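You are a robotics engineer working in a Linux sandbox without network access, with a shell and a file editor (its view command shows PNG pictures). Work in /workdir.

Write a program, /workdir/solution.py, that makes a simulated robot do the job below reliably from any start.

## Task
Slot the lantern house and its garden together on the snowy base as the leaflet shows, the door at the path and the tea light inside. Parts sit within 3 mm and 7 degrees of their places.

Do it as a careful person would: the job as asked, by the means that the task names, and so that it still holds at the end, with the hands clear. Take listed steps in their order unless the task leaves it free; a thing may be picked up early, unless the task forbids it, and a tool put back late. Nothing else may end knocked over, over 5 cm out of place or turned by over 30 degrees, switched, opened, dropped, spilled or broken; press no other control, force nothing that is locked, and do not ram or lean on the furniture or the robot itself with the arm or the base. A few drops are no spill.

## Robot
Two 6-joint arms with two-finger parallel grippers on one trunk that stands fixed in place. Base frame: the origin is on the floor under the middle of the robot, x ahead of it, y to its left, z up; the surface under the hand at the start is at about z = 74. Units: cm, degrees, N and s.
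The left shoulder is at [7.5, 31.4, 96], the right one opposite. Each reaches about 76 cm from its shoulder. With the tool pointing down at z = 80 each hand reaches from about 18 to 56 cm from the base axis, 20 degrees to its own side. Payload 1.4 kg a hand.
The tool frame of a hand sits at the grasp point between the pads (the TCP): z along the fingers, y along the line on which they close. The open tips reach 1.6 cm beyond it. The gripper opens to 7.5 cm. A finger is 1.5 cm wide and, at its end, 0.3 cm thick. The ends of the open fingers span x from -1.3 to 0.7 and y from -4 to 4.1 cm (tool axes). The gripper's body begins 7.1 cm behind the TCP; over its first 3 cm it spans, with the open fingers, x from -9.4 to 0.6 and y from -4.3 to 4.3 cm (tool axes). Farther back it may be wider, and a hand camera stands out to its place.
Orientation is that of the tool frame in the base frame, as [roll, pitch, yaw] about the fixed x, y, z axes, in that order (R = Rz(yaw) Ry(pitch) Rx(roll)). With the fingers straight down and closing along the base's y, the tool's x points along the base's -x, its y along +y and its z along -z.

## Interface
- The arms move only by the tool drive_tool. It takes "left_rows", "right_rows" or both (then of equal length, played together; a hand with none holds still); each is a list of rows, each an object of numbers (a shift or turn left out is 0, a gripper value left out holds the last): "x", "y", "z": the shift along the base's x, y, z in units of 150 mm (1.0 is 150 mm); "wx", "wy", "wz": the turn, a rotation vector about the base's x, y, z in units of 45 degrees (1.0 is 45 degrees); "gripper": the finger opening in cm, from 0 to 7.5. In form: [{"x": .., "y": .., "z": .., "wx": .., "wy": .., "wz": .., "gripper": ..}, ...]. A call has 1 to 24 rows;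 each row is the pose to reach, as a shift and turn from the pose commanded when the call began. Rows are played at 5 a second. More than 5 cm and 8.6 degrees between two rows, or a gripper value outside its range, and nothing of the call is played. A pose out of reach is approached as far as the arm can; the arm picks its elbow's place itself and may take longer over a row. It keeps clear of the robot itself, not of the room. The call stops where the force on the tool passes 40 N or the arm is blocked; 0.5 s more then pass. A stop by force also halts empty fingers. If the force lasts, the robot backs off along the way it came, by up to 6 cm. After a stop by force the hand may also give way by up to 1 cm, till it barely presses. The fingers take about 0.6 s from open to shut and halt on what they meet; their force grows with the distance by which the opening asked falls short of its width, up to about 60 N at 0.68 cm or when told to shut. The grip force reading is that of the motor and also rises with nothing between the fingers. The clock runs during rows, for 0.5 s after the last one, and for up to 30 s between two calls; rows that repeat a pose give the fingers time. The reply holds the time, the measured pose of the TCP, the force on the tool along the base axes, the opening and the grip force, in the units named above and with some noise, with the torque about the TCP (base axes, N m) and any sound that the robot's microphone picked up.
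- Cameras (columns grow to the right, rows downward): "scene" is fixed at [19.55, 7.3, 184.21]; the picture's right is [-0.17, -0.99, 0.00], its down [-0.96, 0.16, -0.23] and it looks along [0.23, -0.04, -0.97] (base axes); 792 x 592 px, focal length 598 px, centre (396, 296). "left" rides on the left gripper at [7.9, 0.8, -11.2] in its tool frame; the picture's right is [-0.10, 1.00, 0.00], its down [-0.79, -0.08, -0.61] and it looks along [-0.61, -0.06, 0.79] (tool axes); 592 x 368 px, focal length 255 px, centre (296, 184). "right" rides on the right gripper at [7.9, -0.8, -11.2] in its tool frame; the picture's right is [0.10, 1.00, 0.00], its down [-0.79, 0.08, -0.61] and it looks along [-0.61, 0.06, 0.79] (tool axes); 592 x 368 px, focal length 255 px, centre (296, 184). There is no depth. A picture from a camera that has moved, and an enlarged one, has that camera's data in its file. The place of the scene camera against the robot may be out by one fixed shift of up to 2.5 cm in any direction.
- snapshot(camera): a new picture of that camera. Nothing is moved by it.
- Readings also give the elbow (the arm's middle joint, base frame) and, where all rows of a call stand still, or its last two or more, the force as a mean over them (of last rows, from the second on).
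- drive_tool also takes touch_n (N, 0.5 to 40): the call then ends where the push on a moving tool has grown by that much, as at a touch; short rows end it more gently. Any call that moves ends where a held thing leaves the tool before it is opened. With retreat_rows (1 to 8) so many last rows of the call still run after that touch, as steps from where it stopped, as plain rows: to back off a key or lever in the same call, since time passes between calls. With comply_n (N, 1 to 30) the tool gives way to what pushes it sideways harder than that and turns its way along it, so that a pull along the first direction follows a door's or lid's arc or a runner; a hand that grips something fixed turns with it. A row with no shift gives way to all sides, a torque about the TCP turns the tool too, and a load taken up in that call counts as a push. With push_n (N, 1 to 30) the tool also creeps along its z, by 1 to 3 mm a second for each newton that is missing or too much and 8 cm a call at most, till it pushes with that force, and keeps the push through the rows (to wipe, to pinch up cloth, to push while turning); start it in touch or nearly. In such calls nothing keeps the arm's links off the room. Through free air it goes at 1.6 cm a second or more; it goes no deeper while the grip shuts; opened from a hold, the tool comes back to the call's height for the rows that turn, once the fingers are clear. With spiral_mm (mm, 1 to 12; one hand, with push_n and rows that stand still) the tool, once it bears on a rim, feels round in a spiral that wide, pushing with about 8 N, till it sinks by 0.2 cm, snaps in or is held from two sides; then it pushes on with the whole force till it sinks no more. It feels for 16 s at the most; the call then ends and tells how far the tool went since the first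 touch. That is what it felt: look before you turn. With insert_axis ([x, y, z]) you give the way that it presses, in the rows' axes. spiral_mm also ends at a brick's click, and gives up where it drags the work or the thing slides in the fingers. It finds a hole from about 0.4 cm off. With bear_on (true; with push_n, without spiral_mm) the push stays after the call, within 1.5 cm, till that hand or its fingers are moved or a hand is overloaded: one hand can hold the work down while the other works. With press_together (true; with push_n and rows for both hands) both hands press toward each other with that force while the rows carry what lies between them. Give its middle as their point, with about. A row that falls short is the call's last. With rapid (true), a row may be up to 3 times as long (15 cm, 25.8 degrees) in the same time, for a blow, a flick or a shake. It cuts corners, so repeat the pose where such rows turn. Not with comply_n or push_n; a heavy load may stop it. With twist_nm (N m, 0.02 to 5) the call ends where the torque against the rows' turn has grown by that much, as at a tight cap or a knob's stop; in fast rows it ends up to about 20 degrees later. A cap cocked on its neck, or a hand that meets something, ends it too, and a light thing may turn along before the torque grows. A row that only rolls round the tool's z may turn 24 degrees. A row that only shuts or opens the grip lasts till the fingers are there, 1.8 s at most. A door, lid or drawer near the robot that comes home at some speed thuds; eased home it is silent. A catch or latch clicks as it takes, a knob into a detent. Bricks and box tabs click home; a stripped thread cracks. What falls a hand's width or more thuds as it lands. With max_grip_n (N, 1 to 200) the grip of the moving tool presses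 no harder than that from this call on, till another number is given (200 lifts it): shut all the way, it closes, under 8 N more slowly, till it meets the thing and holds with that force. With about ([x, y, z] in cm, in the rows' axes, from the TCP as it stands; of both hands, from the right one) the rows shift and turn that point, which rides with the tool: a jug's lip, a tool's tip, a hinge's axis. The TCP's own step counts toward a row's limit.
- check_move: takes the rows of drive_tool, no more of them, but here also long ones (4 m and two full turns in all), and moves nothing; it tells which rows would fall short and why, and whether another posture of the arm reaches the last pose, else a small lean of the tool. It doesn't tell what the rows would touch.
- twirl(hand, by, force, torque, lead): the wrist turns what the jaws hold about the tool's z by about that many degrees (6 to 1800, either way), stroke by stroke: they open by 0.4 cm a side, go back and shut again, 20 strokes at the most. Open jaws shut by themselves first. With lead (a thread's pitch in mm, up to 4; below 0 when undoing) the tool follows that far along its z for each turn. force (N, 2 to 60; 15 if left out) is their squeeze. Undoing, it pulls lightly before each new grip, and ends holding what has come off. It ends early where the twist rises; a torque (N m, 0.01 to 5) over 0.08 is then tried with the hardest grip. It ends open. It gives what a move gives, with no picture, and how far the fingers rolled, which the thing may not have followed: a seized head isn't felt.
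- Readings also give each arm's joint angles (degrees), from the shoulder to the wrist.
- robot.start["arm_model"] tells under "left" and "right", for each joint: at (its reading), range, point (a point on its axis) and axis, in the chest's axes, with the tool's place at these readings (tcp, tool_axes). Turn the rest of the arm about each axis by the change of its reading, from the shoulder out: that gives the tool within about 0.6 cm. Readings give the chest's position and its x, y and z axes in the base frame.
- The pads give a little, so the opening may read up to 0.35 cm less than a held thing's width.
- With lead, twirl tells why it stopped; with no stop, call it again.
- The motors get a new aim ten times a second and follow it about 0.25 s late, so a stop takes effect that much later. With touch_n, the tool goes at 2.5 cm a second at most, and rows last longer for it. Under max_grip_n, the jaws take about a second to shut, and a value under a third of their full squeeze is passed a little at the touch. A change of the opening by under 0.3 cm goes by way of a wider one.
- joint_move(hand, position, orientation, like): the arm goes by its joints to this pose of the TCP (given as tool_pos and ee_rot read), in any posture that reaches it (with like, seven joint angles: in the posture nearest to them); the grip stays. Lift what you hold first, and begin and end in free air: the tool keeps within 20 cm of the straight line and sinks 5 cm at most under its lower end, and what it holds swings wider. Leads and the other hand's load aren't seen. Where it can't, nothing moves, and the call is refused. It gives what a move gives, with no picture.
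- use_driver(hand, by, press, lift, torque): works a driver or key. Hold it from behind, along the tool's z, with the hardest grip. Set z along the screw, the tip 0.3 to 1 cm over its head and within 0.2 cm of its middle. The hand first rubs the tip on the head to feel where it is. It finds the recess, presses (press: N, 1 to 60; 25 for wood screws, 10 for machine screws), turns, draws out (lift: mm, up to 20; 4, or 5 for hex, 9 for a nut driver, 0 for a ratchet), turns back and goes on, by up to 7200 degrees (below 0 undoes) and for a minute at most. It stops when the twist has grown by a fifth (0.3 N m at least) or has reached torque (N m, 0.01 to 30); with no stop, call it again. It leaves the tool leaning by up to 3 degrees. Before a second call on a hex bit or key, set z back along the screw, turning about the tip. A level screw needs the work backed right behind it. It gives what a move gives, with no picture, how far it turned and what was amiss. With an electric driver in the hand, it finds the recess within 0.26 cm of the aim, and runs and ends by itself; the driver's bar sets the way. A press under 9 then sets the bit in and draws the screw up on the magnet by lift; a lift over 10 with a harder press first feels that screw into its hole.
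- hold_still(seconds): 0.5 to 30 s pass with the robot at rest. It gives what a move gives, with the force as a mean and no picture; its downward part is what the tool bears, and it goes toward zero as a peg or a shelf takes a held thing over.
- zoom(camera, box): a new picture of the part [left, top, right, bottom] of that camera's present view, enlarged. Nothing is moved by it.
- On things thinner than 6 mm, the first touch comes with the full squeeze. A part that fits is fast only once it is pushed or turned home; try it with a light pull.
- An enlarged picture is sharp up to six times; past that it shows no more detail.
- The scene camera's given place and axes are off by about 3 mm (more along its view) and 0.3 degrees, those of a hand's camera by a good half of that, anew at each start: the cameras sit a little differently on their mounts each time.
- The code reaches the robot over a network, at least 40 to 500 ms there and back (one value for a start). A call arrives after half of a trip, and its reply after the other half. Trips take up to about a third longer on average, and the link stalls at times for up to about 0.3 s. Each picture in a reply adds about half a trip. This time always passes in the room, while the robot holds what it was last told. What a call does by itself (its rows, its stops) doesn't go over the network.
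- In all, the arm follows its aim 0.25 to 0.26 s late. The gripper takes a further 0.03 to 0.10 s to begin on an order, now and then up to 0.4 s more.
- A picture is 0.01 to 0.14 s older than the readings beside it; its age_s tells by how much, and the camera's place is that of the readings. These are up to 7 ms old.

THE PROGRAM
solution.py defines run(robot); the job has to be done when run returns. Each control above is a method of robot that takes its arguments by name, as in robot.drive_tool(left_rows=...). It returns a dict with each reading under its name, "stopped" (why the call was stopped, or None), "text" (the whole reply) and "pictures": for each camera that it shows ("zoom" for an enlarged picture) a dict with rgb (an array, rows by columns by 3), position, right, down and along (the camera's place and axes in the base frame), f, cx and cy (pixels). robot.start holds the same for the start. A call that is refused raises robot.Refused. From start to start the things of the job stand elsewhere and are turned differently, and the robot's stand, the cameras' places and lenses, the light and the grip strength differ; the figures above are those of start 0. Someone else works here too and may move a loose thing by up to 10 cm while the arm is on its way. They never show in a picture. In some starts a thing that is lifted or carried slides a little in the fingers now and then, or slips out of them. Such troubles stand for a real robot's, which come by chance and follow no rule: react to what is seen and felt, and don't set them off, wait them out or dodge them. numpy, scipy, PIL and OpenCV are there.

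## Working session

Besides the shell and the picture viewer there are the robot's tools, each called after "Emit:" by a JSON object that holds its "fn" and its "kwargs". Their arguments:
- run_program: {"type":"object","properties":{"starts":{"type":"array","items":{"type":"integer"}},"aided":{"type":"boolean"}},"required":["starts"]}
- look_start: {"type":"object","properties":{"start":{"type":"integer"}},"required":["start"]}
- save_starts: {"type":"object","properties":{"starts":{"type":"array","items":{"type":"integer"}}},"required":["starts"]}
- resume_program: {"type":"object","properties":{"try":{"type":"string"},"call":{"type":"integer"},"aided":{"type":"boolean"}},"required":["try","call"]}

Start 0 reads:
clock: 0.0
left_tool_pos: [22.38, 49.85, 102.81]
left_ee_rot: [179.4, 0.1, -179.9]
left_force: [-0.9, 0.3, -0.4]
left_ft_torque: [0.03, 0.0, 0.01]
left_finger_gap: 7.51
left_grip_force: 0.1
left_joint angles: [-43.5, 3.8, 0.0, 89.7, 86.1, 90.4, -43.3]
left_elbow: [8.87, 32.74, 122.04]
right_tool_pos: [28.96, -41.92, 99.98]
right_ee_rot: [-179.3, 0.0, 179.8]
right_force: [-0.1, -0.9, 0.0]
right_ft_torque: [0.0, 0.02, -0.04]
right_finger_gap: 7.5
right_grip_force: 0.1
right_joint angles: [-23.2, 5.6, 0.0, 94.2, 79.9, 90.6, -23.0]
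right_elbow: [10.04, -31.51, 122.48]
chest position: [-0.01, -0.0, 96.0]
chest axes: [[1.0, 0.0, 0.0], [0.0, 1.0, 0.0], [0.0, 0.0, 1.0]]
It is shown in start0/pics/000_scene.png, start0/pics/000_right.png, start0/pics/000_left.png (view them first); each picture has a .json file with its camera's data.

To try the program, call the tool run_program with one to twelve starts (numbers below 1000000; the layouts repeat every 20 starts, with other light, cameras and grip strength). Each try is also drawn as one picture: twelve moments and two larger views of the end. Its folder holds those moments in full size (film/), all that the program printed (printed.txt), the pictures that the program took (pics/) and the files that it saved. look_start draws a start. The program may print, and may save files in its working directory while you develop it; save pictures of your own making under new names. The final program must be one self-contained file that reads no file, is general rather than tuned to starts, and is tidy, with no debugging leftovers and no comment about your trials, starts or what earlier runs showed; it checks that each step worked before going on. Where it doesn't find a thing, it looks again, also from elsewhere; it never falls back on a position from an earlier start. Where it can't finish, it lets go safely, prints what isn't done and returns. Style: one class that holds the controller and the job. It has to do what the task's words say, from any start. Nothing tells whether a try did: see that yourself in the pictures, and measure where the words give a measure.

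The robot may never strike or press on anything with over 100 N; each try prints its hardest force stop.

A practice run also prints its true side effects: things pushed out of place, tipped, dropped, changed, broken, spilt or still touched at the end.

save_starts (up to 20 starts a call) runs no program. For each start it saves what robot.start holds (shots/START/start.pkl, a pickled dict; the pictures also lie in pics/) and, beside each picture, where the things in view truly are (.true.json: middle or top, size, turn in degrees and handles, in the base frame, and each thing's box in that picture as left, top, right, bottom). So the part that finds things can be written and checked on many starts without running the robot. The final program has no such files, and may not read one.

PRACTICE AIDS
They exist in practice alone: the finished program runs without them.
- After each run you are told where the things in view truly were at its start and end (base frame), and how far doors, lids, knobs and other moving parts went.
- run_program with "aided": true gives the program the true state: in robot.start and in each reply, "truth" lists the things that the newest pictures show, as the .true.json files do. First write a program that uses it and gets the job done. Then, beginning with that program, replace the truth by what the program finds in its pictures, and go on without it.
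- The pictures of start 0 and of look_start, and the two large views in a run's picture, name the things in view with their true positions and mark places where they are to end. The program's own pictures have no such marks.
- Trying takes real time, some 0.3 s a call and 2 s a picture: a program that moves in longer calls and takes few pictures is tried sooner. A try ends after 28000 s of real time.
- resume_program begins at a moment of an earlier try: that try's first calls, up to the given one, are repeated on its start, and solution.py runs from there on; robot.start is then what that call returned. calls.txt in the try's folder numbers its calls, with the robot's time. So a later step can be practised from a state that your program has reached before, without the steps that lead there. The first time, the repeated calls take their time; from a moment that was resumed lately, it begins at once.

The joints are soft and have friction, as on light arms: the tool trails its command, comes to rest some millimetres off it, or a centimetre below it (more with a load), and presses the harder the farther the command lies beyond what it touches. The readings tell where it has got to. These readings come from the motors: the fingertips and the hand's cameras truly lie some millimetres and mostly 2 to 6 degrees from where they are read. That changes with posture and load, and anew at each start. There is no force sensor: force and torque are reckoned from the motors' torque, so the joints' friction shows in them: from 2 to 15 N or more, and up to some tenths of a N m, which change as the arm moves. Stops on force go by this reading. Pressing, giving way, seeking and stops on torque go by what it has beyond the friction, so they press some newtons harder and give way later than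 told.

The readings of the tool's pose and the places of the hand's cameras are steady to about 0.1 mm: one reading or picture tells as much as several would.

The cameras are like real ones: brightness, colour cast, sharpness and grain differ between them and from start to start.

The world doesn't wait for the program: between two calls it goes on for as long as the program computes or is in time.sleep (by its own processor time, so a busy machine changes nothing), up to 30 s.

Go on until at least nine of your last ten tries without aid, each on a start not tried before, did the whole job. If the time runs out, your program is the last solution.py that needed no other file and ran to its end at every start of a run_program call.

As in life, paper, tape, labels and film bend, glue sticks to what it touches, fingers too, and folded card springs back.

```bash
cd /workdir; ls -laR . | head -50; cat start0/pics/*.json; nproc; free -g
```

```text
.:
total 16
drwxr-xr-x  4 agent agent 4096 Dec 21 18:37 .
drwxr-xr-x 22 root  root  4096 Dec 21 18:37 ..
drwxr-xr-x  2 agent agent 4096 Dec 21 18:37 pics
drwxr-xr-x  3 agent agent 4096 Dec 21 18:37 start0

./pics:
total 8
drwxr-xr-x 2 agent agent 4096 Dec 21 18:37 .
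drwxr-xr-x 4 agent agent 4096 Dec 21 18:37 ..

./start0:
total 12
drwxr-xr-x 3 agent agent 4096 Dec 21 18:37 .
drwxr-xr-x 4 agent agent 4096 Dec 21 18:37 ..
drwxr-xr-x 2 agent agent 4096 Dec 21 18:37 pics

./start0/pics:
total 1168
drwxr-xr-x 2 agent agent   4096 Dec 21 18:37 .
drwxr-xr-x 3 agent agent   4096 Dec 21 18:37 ..
-rw-r--r-- 1 agent agent    195 Jan  1  1970 000_left.json
-rw-r--r-- 1 agent agent 299269 Jan  1  1970 000_left.png
-rw-r--r-- 1 agent agent    197 Jan  1  1970 000_right.json
-rw-r--r-- 1 agent agent 273239 Jan  1  1970 000_right.png
-rw-r--r-- 1 agent agent    195 Jan  1  1970 000_scene.json
-rw-r--r-- 1 agent agent 594338 Jan  1  1970 000_scene.png
{"position": [14.51, 50.44, 113.88], "right": [0.0947, 0.9954, 0.011], "down": [0.7868, -0.0817, 0.6118], "along": [0.6099, -0.0493, -0.791], "f": 254.6, "cx": 296.0, "cy": 184.0, "age_s": 0.037}{"position": [21.01, -42.54, 111.34], "right": [-0.0941, 0.9955, -0.011], "down": [0.7871, 0.0812, 0.6114], "along": [0.6096, 0.0488, -0.7912], "f": 254.6, "cx": 296.0, "cy": 184.0, "age_s": 0.035}{"position": [19.55, 7.3, 184.21], "right": [-0.1692, -0.9856, 0.0], "down": [-0.9586, 0.1646, -0.2325], "along": [0.2291, -0.0393, -0.9726], "f": 598.5, "cx": 396.0, "cy": 296.0, "age_s": 0.022}2
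               total        used        free      shared  buff/cache   available
Mem:               3           0           3           0           0           3
Swap:              0           0           0
```

View /workdir/start0/pics/000_scene.png

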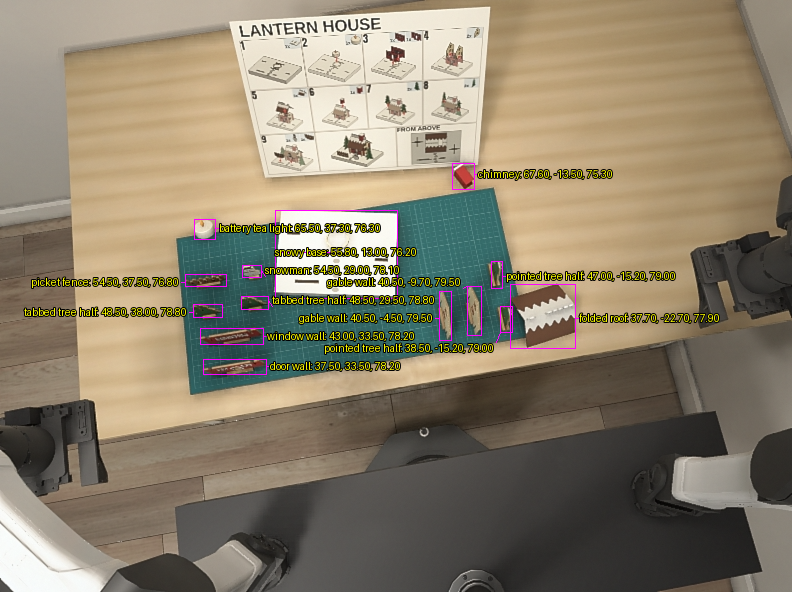

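View /workdir/start0/pics/000_right.png

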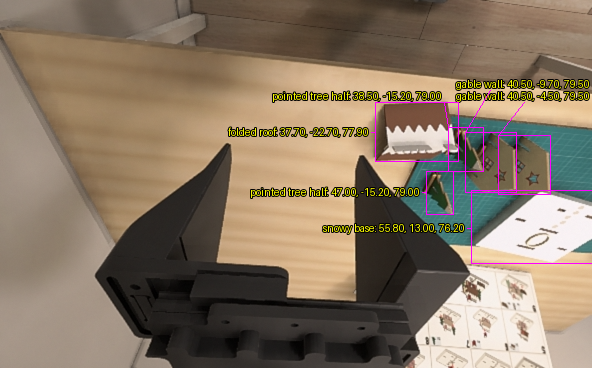

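View /workdir/start0/pics/000_left.png

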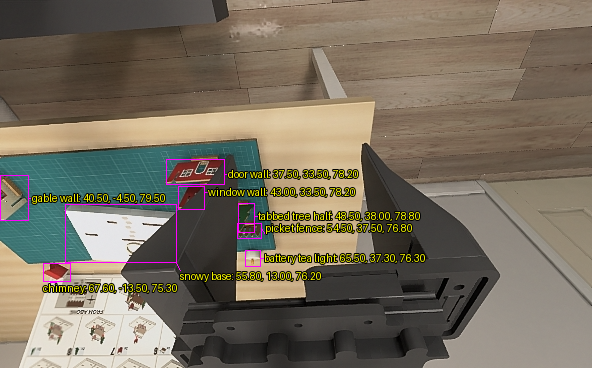

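Emit:
{"fn": "save_starts", "kwargs": {"starts": [0,1,2,3,4,5,6,7,8,9,10,11,12,13,14,15,16,17,18,19]}}

```text
shots/0: start.pkl, pics/000_scene.true.json, pics/000_right.true.json, pics/000_left.true.json
shots/1: start.pkl, pics/000_scene.true.json, pics/000_right.true.json, pics/000_left.true.json
shots/2: start.pkl, pics/000_scene.true.json, pics/000_right.true.json, pics/000_left.true.json
shots/3: start.pkl, pics/000_scene.true.json, pics/000_right.true.json, pics/000_left.true.json
shots/4: start.pkl, pics/000_scene.true.json, pics/000_right.true.json, pics/000_left.true.json
shots/5: start.pkl, pics/000_scene.true.json, pics/000_right.true.json, pics/000_left.true.json
shots/6: start.pkl, pics/000_scene.true.json, pics/000_right.true.json, pics/000_left.true.json
shots/7: start.pkl, pics/000_scene.true.json, pics/000_right.true.json, pics/000_left.true.json
shots/8: start.pkl, pics/000_scene.true.json, pics/000_right.true.json, pics/000_left.true.json
shots/9: start.pkl, pics/000_scene.true.json, pics/000_right.true.json, pics/000_left.true.json
shots/10: start.pkl, pics/000_scene.true.json, pics/000_right.true.json, pics/000_left.true.json
shots/11: start.pkl, pics/000_scene.true.json, pics/000_right.true.json, pics/000_left.true.json
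shots/12: start.pkl, pics/000_scene.true.json, pics/000_right.true.json, pics/000_left.true.json
shots/13: start.pkl, pics/000_scene.true.json, pics/000_right.true.json, pics/000_left.true.json
shots/14: start.pkl, pics/000_scene.true.json, pics/000_right.true.json, pics/000_left.true.json
shots/15: start.pkl, pics/000_scene.true.json, pics/000_right.true.json, pics/000_left.true.json
shots/16: start.pkl, pics/000_scene.true.json, pics/000_right.true.json, pics/000_left.true.json
shots/17: start.pkl, pics/000_scene.true.json, pics/000_right.true.json, pics/000_left.true.json
shots/18: start.pkl, pics/000_scene.true.json, pics/000_right.true.json, pics/000_left.true.json
shots/19: start.pkl, pics/000_scene.true.json, pics/000_right.true.json, pics/000_left.true.json
```

```bash
cd /workdir; ls -R shots | head -40; cat shots/0/pics/*scene*.true.json
```

```text
shots:
0
1
10
11
12
13
14
15
16
17
18
19
2
3
4
5
6
7
8
9

shots/0:
pics
start.pkl

shots/0/pics:
000_left.json
000_left.png
000_left.true.json
000_right.json
000_right.png
000_right.true.json
000_scene.json
000_scene.png
000_scene.true.json

shots/1:
pics
start.pkl
{"time_s": 0.0, "things": [{"name": "snowy base", "centre": [55.8, 13.0, 76.2], "size": [22.0, 16.0, 2.7], "yaw": -102.0, "tilt": 0, "foot_top_z": [74.9, 77.6], "box": [275, 210, 397, 298]}, {"name": "battery tea light", "centre": [65.5, 37.3, 76.3], "size": [3.6, 3.6, 3.4], "yaw": -38.0, "tilt": 29, "foot_top_z": [73.6, 79.0], "box": [194, 219, 215, 239]}, {"name": "door wall", "centre": [37.5, 33.5, 78.2], "size": [9.6, 0.3, 6.6], "yaw": -90.0, "tilt": 0, "foot_top_z": [74.9, 81.5], "box": [203, 359, 266, 374]}, {"name": "window wall", "centre": [43.0, 33.5, 78.2], "size": [9.6, 0.3, 6.6], "yaw": -90.0, "tilt": 0, "foot_top_z": [74.9, 81.5], "box": [200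, 328, 263, 344]}, {"name": "gable wall", "centre": [40.5, -4.5, 79.5], "size": [8.0, 0.3, 9.2], "yaw": 0.0, "tilt": 0, "foot_top_z": [74.9, 84.1], "box": [439, 291, 451, 340]}, {"name": "gable wall", "centre": [40.5, -9.7, 79.5], "size": [8.0, 0.3, 9.2], "yaw": 0.0, "tilt": 0, "foot_top_z": [74.9, 84.1], "box": [467, 286, 481, 335]}, {"name": "folded roof", "centre": [37.7, -22.7, 77.9], "size": [9.4, 9.6, 6.9], "yaw": 98.0, "tilt": 6, "foot_top_z": [74.0, 81.8], "box": [510, 284, 575, 348]}, {"name": "chimney", "centre": [67.6, -13.5, 75.3], "size": [2.2, 2.6, 4.0], "yaw": -64.0, "tilt": 88, "foot_top_z": [73.9, 76.6], "box": [452, 163, 474, 189]}, {"name": "tabbed tree half", "centre": [48.5, 38.0, 78.8], "size": [4.8, 0.3, 7.8], "yaw": -90.0, "tilt": 0, "foot_top_z": [74.9, 82.7], "box": [193, 304, 222, 317]}, {"name": "pointed tree half", "centre": [38.5, -15.2, 79.0], "size": [4.8, 0.3, 8.2], "yaw": 0.0, "tilt": 0, "foot_top_z": [74.9, 83.1], "box": [500, 306, 512, 332]}, {"name": "tabbed tree half", "centre": [48.5, 29.5, 78.8], "size": [4.8, 0.3, 7.8], "yaw": -90.0, "tilt": 0, "foot_top_z": [74.9, 82.7], "box": [241, 296, 268, 309]}, {"name": "pointed tree half", "centre": [47.0, -15.2, 79.0], "size": [4.8, 0.3, 8.2], "yaw": 0.0, "tilt": 0, "foot_top_z": [74.9, 83.1], "box": [491, 261, 502, 288]}, {"name": "picket fence", "centre": [54.5, 37.5, 76.8], "size": [6.7, 0.3, 3.9], "yaw": -90.0, "tilt": 0, "foot_top_z": [74.9, 78.8], "box": [185, 274, 226, 286]}, {"name": "snowman", "centre": [54.5, 29.0, 78.1], "size": [3.0, 0.3, 6.4], "yaw": -90.0, "tilt": 0, "foot_top_z": [74.9, 81.3], "box": [242, 265, 261, 277]}]}
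```

```bash
cd /workdir; cat > show_truth.py <<'E'
import json,sys
for s in range(20):
    t=json.load(open(f'shots/{s}/pics/000_scene.true.json'))
    print('---',s)
    for th in t['things']:
        print('  %-20s'%th['name'],th['centre'],th['size'],th['yaw'],th['tilt'],th['foot_top_z'],{k:v for k,v in th.items() if k not in('name','centre','size','yaw','tilt','foot_top_z','box')} or '')
E
python3 show_truth.py | head -150; python3 -c "
import pickle
s=pickle.load(open('shots/0/start.pkl','rb'))
for k,v in s.items():
    if k!='pictures': print(k,v)
print({k:{a:(b if a!='rgb' else b.shape) for a,b in v.items()} for k,v in s['pictures'].items()})
"
```

```text
--- 0
  snowy base           [55.8, 13.0, 76.2] [22.0, 16.0, 2.7] -102.0 0 [74.9, 77.6] 
  battery tea light    [65.5, 37.3, 76.3] [3.6, 3.6, 3.4] -38.0 29 [73.6, 79.0] 
  door wall            [37.5, 33.5, 78.2] [9.6, 0.3, 6.6] -90.0 0 [74.9, 81.5] 
  window wall          [43.0, 33.5, 78.2] [9.6, 0.3, 6.6] -90.0 0 [74.9, 81.5] 
  gable wall           [40.5, -4.5, 79.5] [8.0, 0.3, 9.2] 0.0 0 [74.9, 84.1] 
  gable wall           [40.5, -9.7, 79.5] [8.0, 0.3, 9.2] 0.0 0 [74.9, 84.1] 
  folded roof          [37.7, -22.7, 77.9] [9.4, 9.6, 6.9] 98.0 6 [74.0, 81.8] 
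  chimney              [67.6, -13.5, 75.3] [2.2, 2.6, 4.0] -64.0 88 [73.9, 76.6] 
  tabbed tree half     [48.5, 38.0, 78.8] [4.8, 0.3, 7.8] -90.0 0 [74.9, 82.7] 
  pointed tree half    [38.5, -15.2, 79.0] [4.8, 0.3, 8.2] 0.0 0 [74.9, 83.1] 
  tabbed tree half     [48.5, 29.5, 78.8] [4.8, 0.3, 7.8] -90.0 0 [74.9, 82.7] 
  pointed tree half    [47.0, -15.2, 79.0] [4.8, 0.3, 8.2] 0.0 0 [74.9, 83.1] 
  picket fence         [54.5, 37.5, 76.8] [6.7, 0.3, 3.9] -90.0 0 [74.9, 78.8] 
  snowman              [54.5, 29.0, 78.1] [3.0, 0.3, 6.4] -90.0 0 [74.9, 81.3] 
--- 1
  snowy base           [47.6, -0.2, 76.2] [22.0, 16.0, 2.7] 177.0 0 [74.9, 77.6] 
  battery tea light    [61.5, 29.2, 76.3] [3.6, 3.6, 3.4] 117.0 26 [73.7, 78.9] 
  door wall            [33.4, 24.3, 78.2] [9.6, 0.3, 6.6] -91.0 0 [74.9, 81.5] 
  window wall          [38.9, 24.3, 78.2] [9.6, 0.3, 6.6] -91.0 0 [74.9, 81.5] 
  gable wall           [35.9, -13.7, 79.5] [8.0, 0.3, 9.2] -1.0 0 [74.9, 84.1] 
  gable wall           [35.8, -18.9, 79.5] [8.0, 0.3, 9.2] -1.0 0 [74.9, 84.1] 
  folded roof          [52.0, -25.3, 78.3] [9.4, 9.6, 6.9] 92.0 0 [74.9, 81.8] 
  chimney              [56.1, 11.8, 76.9] [2.2, 2.6, 4.0] 30.0 0 [74.9, 78.9] 
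  tabbed tree half     [44.4, 28.7, 78.8] [4.8, 0.3, 7.8] -91.0 0 [74.9, 82.7] 
  pointed tree half    [33.8, -24.4, 79.0] [4.8, 0.3, 8.2] -1.0 0 [74.9, 83.1] 
  tabbed tree half     [44.3, 20.2, 78.8] [4.8, 0.3, 7.8] -91.0 0 [74.9, 82.7] 
  pointed tree half    [42.3, -24.5, 79.0] [4.8, 0.3, 8.2] -1.0 0 [74.9, 83.1] 
  picket fence         [50.4, 28.1, 76.8] [6.7, 0.3, 3.9] -91.0 0 [74.9, 78.8] 
  snowman              [50.3, 19.7, 78.1] [3.0, 0.3, 6.4] -91.0 0 [74.9, 81.3] 
  teal project board   [45.1, 2.7, 74.9] [62.0, 30.0, 1.8] -91.0 0 [74.0, 75.8] 
--- 2
  snowy base           [42.2, 1.8, 76.2] [22.0, 16.0, 2.7] 46.0 0 [74.9, 77.6] 
  battery tea light    [49.6, 23.9, 76.6] [3.6, 3.6, 3.4] -143.0 0 [74.9, 78.3] 
  door wall            [27.9, 23.8, 78.2] [9.6, 0.3, 6.6] -89.0 0 [74.9, 81.5] 
  window wall          [33.4, 23.9, 78.2] [9.6, 0.3, 6.6] -89.0 0 [74.9, 81.5] 
  gable wall           [31.4, -14.1, 79.5] [8.0, 0.3, 9.2] 1.0 0 [74.9, 84.1] 
  gable wall           [31.5, -19.3, 79.5] [8.0, 0.3, 9.2] 1.0 0 [74.9, 84.1] 
  folded roof          [50.1, -28.6, 77.9] [9.4, 9.6, 6.9] -140.0 6 [74.0, 81.8] 
  chimney              [21.2, -0.1, 76.0] [2.2, 2.6, 4.0] -116.0 0 [74.0, 78.0] 
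  tabbed tree half     [38.8, 28.5, 78.8] [4.8, 0.3, 7.8] -89.0 0 [74.9, 82.7] 
  pointed tree half    [29.6, -24.9, 79.0] [4.8, 0.3, 8.2] 1.0 0 [74.9, 83.1] 
  tabbed tree half     [38.9, 20.0, 78.8] [4.8, 0.3, 7.8] -89.0 0 [74.9, 82.7] 
  pointed tree half    [38.1, -24.7, 79.0] [4.8, 0.3, 8.2] 1.0 0 [74.9, 83.1] 
  picket fence         [44.8, 28.1, 76.8] [6.7, 0.3, 3.9] -89.0 0 [74.9, 78.8] 
  snowman              [44.9, 19.6, 78.1] [3.0, 0.3, 6.4] -89.0 0 [74.9, 81.3] 
  teal project board   [40.2, 2.5, 74.9] [62.0, 30.0, 1.8] -89.0 0 [74.0, 75.8] 
--- 3
  snowy base           [34.0, 11.0, 76.2] [22.0, 16.0, 2.7] -3.0 0 [74.9, 77.6] 
  battery tea light    [50.1, 25.7, 76.2] [3.6, 3.6, 3.4] 94.0 21 [73.9, 78.5] 
  door wall            [21.6, 29.0, 78.2] [9.6, 0.3, 6.6] -88.0 0 [74.9, 81.5] 
  window wall          [27.1, 29.2, 78.2] [9.6, 0.3, 6.6] -88.0 0 [74.9, 81.5] 
  gable wall           [25.9, -8.9, 79.5] [8.0, 0.3, 9.2] 2.0 0 [74.9, 84.1] 
  gable wall           [26.0, -14.1, 79.5] [8.0, 0.3, 9.2] 2.0 0 [74.9, 84.1] 
  folded roof          [33.2, -27.3, 77.9] [9.4, 9.6, 6.9] 160.0 6 [74.0, 81.8] 
  chimney              [42.8, -14.1, 76.9] [2.2, 2.6, 4.0] -20.0 0 [74.9, 78.9] 
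  tabbed tree half     [32.5, 33.8, 78.8] [4.8, 0.3, 7.8] -88.0 0 [74.9, 82.7] 
  pointed tree half    [24.2, -19.6, 79.0] [4.8, 0.3, 8.2] 2.0 0 [74.9, 83.1] 
  tabbed tree half     [32.7, 25.4, 78.8] [4.8, 0.3, 7.8] -88.0 0 [74.9, 82.7] 
  pointed tree half    [32.7, -19.4, 79.0] [4.8, 0.3, 8.2] 2.0 0 [74.9, 83.1] 
  picket fence         [38.5, 33.5, 76.8] [6.7, 0.3, 3.9] -88.0 0 [74.9, 78.8] 
  snowman              [38.8, 25.1, 78.1] [3.0, 0.3, 6.4] -88.0 0 [74.9, 81.3] 
  teal project board   [34.3, 7.9, 74.9] [62.0, 30.0, 1.8] -88.0 0 [74.0, 75.8] 
  lantern house leaflet [65.6, 1.5, 87.3] [42.0, 19.3, 26.5] -88.0 0 [74.0, 100.5] 
--- 4
  snowy base           [43.5, 9.4, 76.2] [22.0, 16.0, 2.7] 94.0 0 [74.9, 77.6] 
  battery tea light    [58.0, 12.1, 76.6] [3.6, 3.6, 3.4] -76.0 0 [74.9, 78.3] 
  door wall            [36.2, 29.3, 78.2] [9.6, 0.3, 6.6] -91.0 0 [74.9, 81.5] 
  window wall          [41.7, 29.2, 78.2] [9.6, 0.3, 6.6] -91.0 0 [74.9, 81.5] 
  gable wall           [38.4, -8.8, 79.5] [8.0, 0.3, 9.2] -1.0 0 [74.9, 84.1] 
  gable wall           [38.3, -14.0, 79.5] [8.0, 0.3, 9.2] -1.0 0 [74.9, 84.1] 
  folded roof          [44.1, -28.6, 77.9] [9.4, 9.6, 6.9] -128.0 6 [74.0, 81.8] 
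  chimney              [58.6, 18.1, 76.9] [2.2, 2.6, 4.0] -43.0 0 [74.9, 78.9] 
  tabbed tree half     [47.3, 33.5, 78.8] [4.8, 0.3, 7.8] -91.0 0 [74.9, 82.7] 
  pointed tree half    [36.2, -19.4, 79.0] [4.8, 0.3, 8.2] -1.0 0 [74.9, 83.1] 
  tabbed tree half     [47.1, 25.0, 78.8] [4.8, 0.3, 7.8] -91.0 0 [74.9, 82.7] 
  pointed tree half    [44.7, -19.6, 79.0] [4.8, 0.3, 8.2] -1.0 0 [74.9, 83.1] 
  picket fence         [53.3, 32.9, 76.8] [6.7, 0.3, 3.9] -91.0 0 [74.9, 78.8] 
  snowman              [53.1, 24.4, 78.1] [3.0, 0.3, 6.4] -91.0 0 [74.9, 81.3] 
  teal project board   [47.7, 7.5, 74.9] [62.0, 30.0, 1.8] -91.0 0 [74.0, 75.8] 
--- 5
  snowy base           [50.6, 6.1, 76.2] [22.0, 16.0, 2.7] -19.0 0 [74.9, 77.6] 
  battery tea light    [65.6, 23.8, 76.3] [3.6, 3.6, 3.4] 98.0 26 [73.8, 78.7] 
  door wall            [37.5, 28.5, 78.2] [9.6, 0.3, 6.6] -90.0 0 [74.9, 81.5] 
  window wall          [43.0, 28.5, 78.2] [9.6, 0.3, 6.6] -90.0 0 [74.9, 81.5] 
  gable wall           [40.5, -9.5, 79.5] [8.0, 0.3, 9.2] 0.0 0 [74.9, 84.1] 
  gable wall           [40.5, -14.7, 79.5] [8.0, 0.3, 9.2] 0.0 0 [74.9, 84.1] 
  folded roof          [59.7, -18.1, 78.3] [9.4, 9.6, 6.9] -132.0 0 [74.9, 81.8] 
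  chimney              [58.5, -8.2, 76.9] [2.2, 2.6, 4.0] 2.0 0 [74.9, 78.9] 
  tabbed tree half     [48.5, 33.0, 78.8] [4.8, 0.3, 7.8] -90.0 0 [74.9, 82.7] 
  pointed tree half    [38.5, -20.2, 79.0] [4.8, 0.3, 8.2] 0.0 0 [74.9, 83.1] 
  tabbed tree half     [48.5, 24.5, 78.8] [4.8, 0.3, 7.8] -90.0 0 [74.9, 82.7] 
  pointed tree half    [47.0, -20.2, 79.0] [4.8, 0.3, 8.2] 0.0 0 [74.9, 83.1] 
  picket fence         [54.5, 32.5, 76.8] [6.7, 0.3, 3.9] -90.0 0 [74.9, 78.8] 
  snowman              [54.5, 24.0, 78.1] [3.0, 0.3, 6.4] -90.0 0 [74.9, 81.3] 
--- 6
  snowy base           [40.1, 10.8, 76.2] [22.0, 16.0, 2.7] 5.0 0 [74.9, 77.6] 
  battery tea light    [55.4, 37.9, 76.6] [3.6, 3.6, 3.4] 137.0 0 [74.9, 78.3] 
  door wall            [29.7, 29.7, 78.2] [9.6, 0.3, 6.6] -89.0 0 [74.9, 81.5] 
  window wall          [35.2, 29.8, 78.2] [9.6, 0.3, 6.6] -89.0 0 [74.9, 81.5] 
  gable wall           [33.3, -8.2, 79.5] [8.0, 0.3, 9.2] 1.0 0 [74.9, 84.1] 
  gable wall           [33.4, -13.4, 79.5] [8.0, 0.3, 9.2] 1.0 0 [74.9, 84.1] 
  folded roof          [46.8, -4.1, 78.3] [9.4, 9.6, 6.9] -179.0 0 [74.9, 81.8] 
  chimney              [60.4, 13.0, 76.0] [2.2, 2.6, 4.0] -113.0 0 [74.0, 78.0] 
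  tabbed tree half     [40.7, 34.4, 78.8] [4.8, 0.3, 7.8] -89.0 0 [74.9, 82.7] 
  pointed tree half    [31.5, -19.0, 79.0] [4.8, 0.3, 8.2] 1.0 0 [74.9, 83.1] 
  tabbed tree half     [40.8, 25.9, 78.8] [4.8, 0.3, 7.8] -89.0 0 [74.9, 82.7] 
  pointed tree half    [40.0, -18.8, 79.0] [4.8, 0.3, 8.2] 1.0 0 [74.9, 83.1] 
  picket fence         [46.7, 34.0, 76.8] [6.7, 0.3, 3.9] -89.0 0 [74.9, 78.8] 
  snowman              [46.8, 25.5, 78.1] [3.0, 0.3, 6.4] -89.0 0 [74.9, 81.3] 
  teal project board   [42.1, 8.4, 74.9] [62.0, 30.0, 1.8] -89.0 0 [74.0, 75.8] 
--- 7
  snowy base           [45.7, 12.8, 76.2] [22.0, 16.0, 2.7] 96.0 0 [74.9, 77.6] 
  battery tea light    [51.3, 34.7, 76.6] [3.6, 3.6, 3.4] 57.0 0 [74.9, 78.3] 
  door wall            [27.5, 33.5, 78.2] [9.6, 0.3, 6.6] -90.0 0 [74.9, 81.5] 
  window wall          [33.0, 33.5, 78.2] [9.6, 0.3, 6.6] -90.0 0 [74.9, 81.5] 
  gable wall           [30.5, -4.5, 79.5] [8.0, 0.3, 9.2] 0.0 0 [74.9, 84.1] 
  gable wall           [30.5, -9.7, 79.5] [8.0, 0.3, 9.2] 0.0 0 [74.9, 84.1] 
  folded roof          [31.6, -23.9, 77.9] [9.4, 9.6, 6.9] -164.0 6 [74.0, 81.8] 
  chimney              [43.8, -26.7, 76.0] [2.2, 2.6, 4.0] -129.0 0 [74.0, 78.0] 
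  tabbed tree half     [38.5, 38.0, 78.8] [4.8, 0.3, 7.8] -90.0 0 [74.9, 82.7] 
  pointed tree half    [28.5, -15.2, 79.0] [4.8, 0.3, 8.2] 0.0 0 [74.9, 83.1] 
  tabbed tree half     [38.5, 29.5, 78.8] [4.8, 0.3, 7.8] -90.0 0 [74.9, 82.7] 
  pointed tree half    [37.0, -15.2, 79.0] [4.8, 0.3, 8.2] 0.0 0 [74.9, 83.1] 
  picket fence         [44.5, 37.5, 76.8] [6.7, 0.3, 3.9] -90.0 0 [74.9, 78.8] 
  snowman              [44.5, 29.0, 78.1] [3.0, 0.3, 6.4] -90.0 0 [74.9, 81.3] 
  teal project board   [39.5, 12.0, 74.9] [62.0, 30.0, 1.8] -90.0 0 [74.0, 75.8] 
--- 8
  snowy base           [43.5, 17.0, 76.2] [22.0, 16.0, 2.7] -90.0 0 [74.9, 77.6] 
  battery tea light    [61.0, 43.8, 76.2] [3.6, 3.6, 3.4] -84.0 20 [73.9, 78.5] 
  door wall            [32.5, 38.5, 78.2] [9.6, 0.3, 6.6] -90.0 0 [74.9, 81.5] 
  window wall          [38.0, 38.5, 78.2] [9.6, 0.3, 6.6] -90.0 0 [74.9, 81.5] 
  gable wall           [35.5, 0.5, 79.5] [8.0, 0.3, 9.2] 0.0 0 [74.9, 84.1] 
  gable wall           [35.5, -4.7, 79.5] [8.0, 0.3, 9.2] 0.0 0 [74.9, 84.1] 
  folded roof          [38.8, -18.7, 77.9] [9.4, 9.6, 6.9] -175.0 6 [74.0, 81.8] 
  chimney              [56.6, 27.7, 76.9] [2.2, 2.6, 4.0] 109.0 0 [74.9, 78.9] 
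  tabbed tree half     [43.5, 43.0, 78.8] [4.8, 0.3, 7.8] -90.0 0 [74.9, 82.7] 
  pointed tree half    [33.5, -10.2, 79.0] [4.8, 0.3, 8.2] 0.0 0 [74.9, 83.1] 
  tabbed tree half     [43.5, 34.5, 78.8] [4.8, 0.3, 7.8] -90.0 0 [74.9, 82.7] 
  pointed tree half    [42.0, -10.2, 79.0] [4.8, 0.3, 8.2] 0.0 0 [74.9, 83.1] 
  picket fence         [49.5, 42.5, 76.8] [6.7, 0.3, 3.9] -90.0 0 [74.9, 78.8] 
  snowman              [49.5, 34.0, 78.1] [3.0, 0.3, 6.4] -90.0 0 [74.9, 81.3] 
  teal project board   [44.5, 17.0, 74.9] [62.0, 30.0, 1.8] -90.0 0 [74.0, 75.8] 
--- 9
  snowy base           [62.0, 10.7, 76.2] [22.0, 16.0, 2.7] 91.0 0 [74.9, 77.6] 
  battery tea light    [64.4, 37.6, 76.6] [3.6, 3.6, 3.4] 113.0 0 [74.9, 78.3] 
  door wall            [40.1, 29.4, 78.2] [9.6, 0.3, 6.6] -86.0 0 [74.9, 81.5] 
  window wall          [45.6, 29.7, 78.2] [9.6, 0.3, 6.6] -86.0 0 [74.9, 81.5] 
  gable wall           [45.4, -8.3, 79.5] [8.0, 0.3, 9.2] 4.0 0 [74.9, 84.1] 
  gable wall           [45.8, -13.5, 79.5] [8.0, 0.3, 9.2] 4.0 0 [74.9, 84.1] 
stopped None
text clock: 0.0
left_tool_pos: [22.38, 49.85, 102.81]
left_ee_rot: [179.4, 0.1, -179.9]
left_force: [-0.9, 0.3, -0.4]
left_ft_torque: [0.03, 0.0, 0.01]
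left_finger_gap: 7.51
left_grip_force: 0.1
left_joint angles: [-43.5, 3.8, 0.0, 89.7, 86.1, 90.4, -43.3]
left_elbow: [8.87, 32.74, 122.04]
right_tool_pos: [28.96, -41.92, 99.98]
right_ee_rot: [-179.3, 0.0, 179.8]
right_force: [-0.1, -0.9, 0.0]
right_ft_torque: [0.0, 0.02, -0.04]
right_finger_gap: 7.5
right_grip_force: 0.1
right_joint angles: [-23.2, 5.6, 0.0, 94.2, 79.9, 90.6, -23.0]
right_elbow: [10.04, -31.51, 122.48]
chest position: [-0.01, -0.0, 96.0]
chest axes: [[1.0, 0.0, 0.0], [0.0, 1.0, 0.0], [0.0, 0.0, 1.0]]
clock 0.0
left_tool_pos [22.38, 49.85, 102.81]
left_ee_rot [179.4, 0.1, -179.9]
left_force [-0.9, 0.3, -0.4]
left_ft_torque [0.03, 0.0, 0.01]
left_finger_gap 7.51
left_grip_force 0.1
left_joint angles [-43.5, 3.8, 0.0, 89.7, 86.1, 90.4, -43.3]
left_elbow [8.87, 32.74, 122.04]
right_tool_pos [28.96, -41.92, 99.98]
right_ee_rot [-179.3, 0.0, 179.8]
right_force [-0.1, -0.9, 0.0]
right_ft_torque [0.0, 0.02, -0.04]
right_finger_gap 7.5
right_grip_force 0.1
right_joint angles [-23.2, 5.6, 0.0, 94.2, 79.9, 90.6, -23.0]
right_elbow [10.04, -31.51, 122.48]
chest position [-0.01, -0.0, 96.0]
chest axes [[1.0, 0.0, 0.0], [0.0, 1.0, 0.0], [0.0, 0.0, 1.0]]
arm_model {'left': {'at': [-43.48, 3.76, 0.0, 89.74, 86.06, 90.39, -43.34], 'range': [[-148.0, 173.0], [-88.0, 118.0], [0.0, 0.0], [2.0, 175.0], [-88.0, 88.0], [2.0, 178.0], [-118.0, 118.0]], 'point': [[6.0, 30.0, -4.09], [7.45, 31.37, 0.0], [7.45, 31.37, 0.0], [8.71, 32.56, 26.34], [26.72, 49.64, 30.84], [29.62, 52.4, 23.47], [26.76, 49.72, 19.91]], 'axis': [[0.0, 0.0, -1.0], [-0.6882, 0.7256, 0.0], [0.0, 0.0, 0.0], [-0.6882, 0.7256, 0.0], [-0.6882, 0.7256, 0.0], [0.7255, 0.6881, 0.0078], [-0.0009, -0.0103, 0.9999]], 'slides': [False, False, False, False, False, False, False], 'tcp': [22.37, 49.85, 6.81], 'tool_axes':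 [[-1.0, -0.0025, -0.001], [-0.0025, 0.9999, 0.0103], [0.0009, 0.0103, -0.9999]]}, 'right': {'at': [-23.22, 5.6, 0.0, 94.18, 79.94, 90.59, -23.02], 'range': [[-148.0, 173.0], [-88.0, 118.0], [0.0, 0.0], [2.0, 175.0], [-88.0, 88.0], [2.0, 178.0], [-118.0, 118.0]], 'point': [[6.0, -30.0, -4.09], [7.84, -30.79, 0.0], [7.84, -30.79, 0.0], [10.2, -31.8, 26.27], [33.33, -41.72, 28.03], [36.99, -43.29, 20.65], [33.37, -41.78, 17.1]], 'axis': [[0.0, 0.0, 1.0], [0.3942, 0.919, 0.0], [0.0, 0.0, 0.0], [0.3942, 0.919, 0.0], [0.3942, 0.919, 0.0], [-0.919, 0.3942, -0.0051], [0.0006, -0.0115, -0.9999]], 'slides': [False, False, False, False, False, False, False], 'tcp': [28.97, -41.91, 4.0], 'tool_axes': [[-1.0, 0.0035, -0.0006], [0.0035, 0.9999, -0.0115], [0.0006, -0.0115, -0.9999]]}}
{'scene': {'position': array([ 19.55,   7.3 , 184.21]), 'right': array([-0.1692, -0.9856,  0.    ]), 'down': array([-0.9586,  0.1646, -0.2325]), 'along': array([ 0.2291, -0.0393, -0.9726]), 'f': 598.5, 'cx': 396.0, 'cy': 296.0, 'age_s': 0.022, 'rgb': (592, 792, 3)}, 'right': {'position': array([ 21.01, -42.54, 111.34]), 'right': array([-0.0941,  0.9955, -0.011 ]), 'down': array([0.7871, 0.0812, 0.6114]), 'along': array([ 0.6096,  0.0488, -0.7912]), 'f': 254.6, 'cx': 296.0, 'cy': 184.0, 'age_s': 0.035, 'rgb': (368, 592, 3)}, 'left': {'position': array([ 14.51,  50.44, 113.88]), 'right': array([0.0947, 0.9954, 0.011 ]), 'down': array([ 0.7868, -0.0817,  0.6118]), 'along': array([ 0.6099, -0.0493, -0.791 ]), 'f': 254.6, 'cx': 296.0, 'cy': 184.0, 'age_s': 0.037, 'rgb': (368, 592, 3)}}
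```

```bash
cd /workdir; python3 -c "
from PIL import Image
ims=[Image.open(f'shots/{s}/pics/000_scene.png') for s in range(20)]
for k in range(4):
    W=Image.new('RGB',(792*3,592*2))
    for i in range(6):
        if k*6+i<20: W.paste(ims[k*6+i],((i%3)*792,(i//3)*592))
    W.save(f'/tmp/m{k}.png')
"; python3 -c "import cv2,scipy,numpy,sys;print(cv2.__version__,scipy.__version__,numpy.__version__,sys.version)"; pip list 2>/dev/null
```

```text
4.12.0 1.16.1 2.3.5 3.13.15 (main, Aug  5 2026, 12:25:43) [GCC 15.3.0]
```

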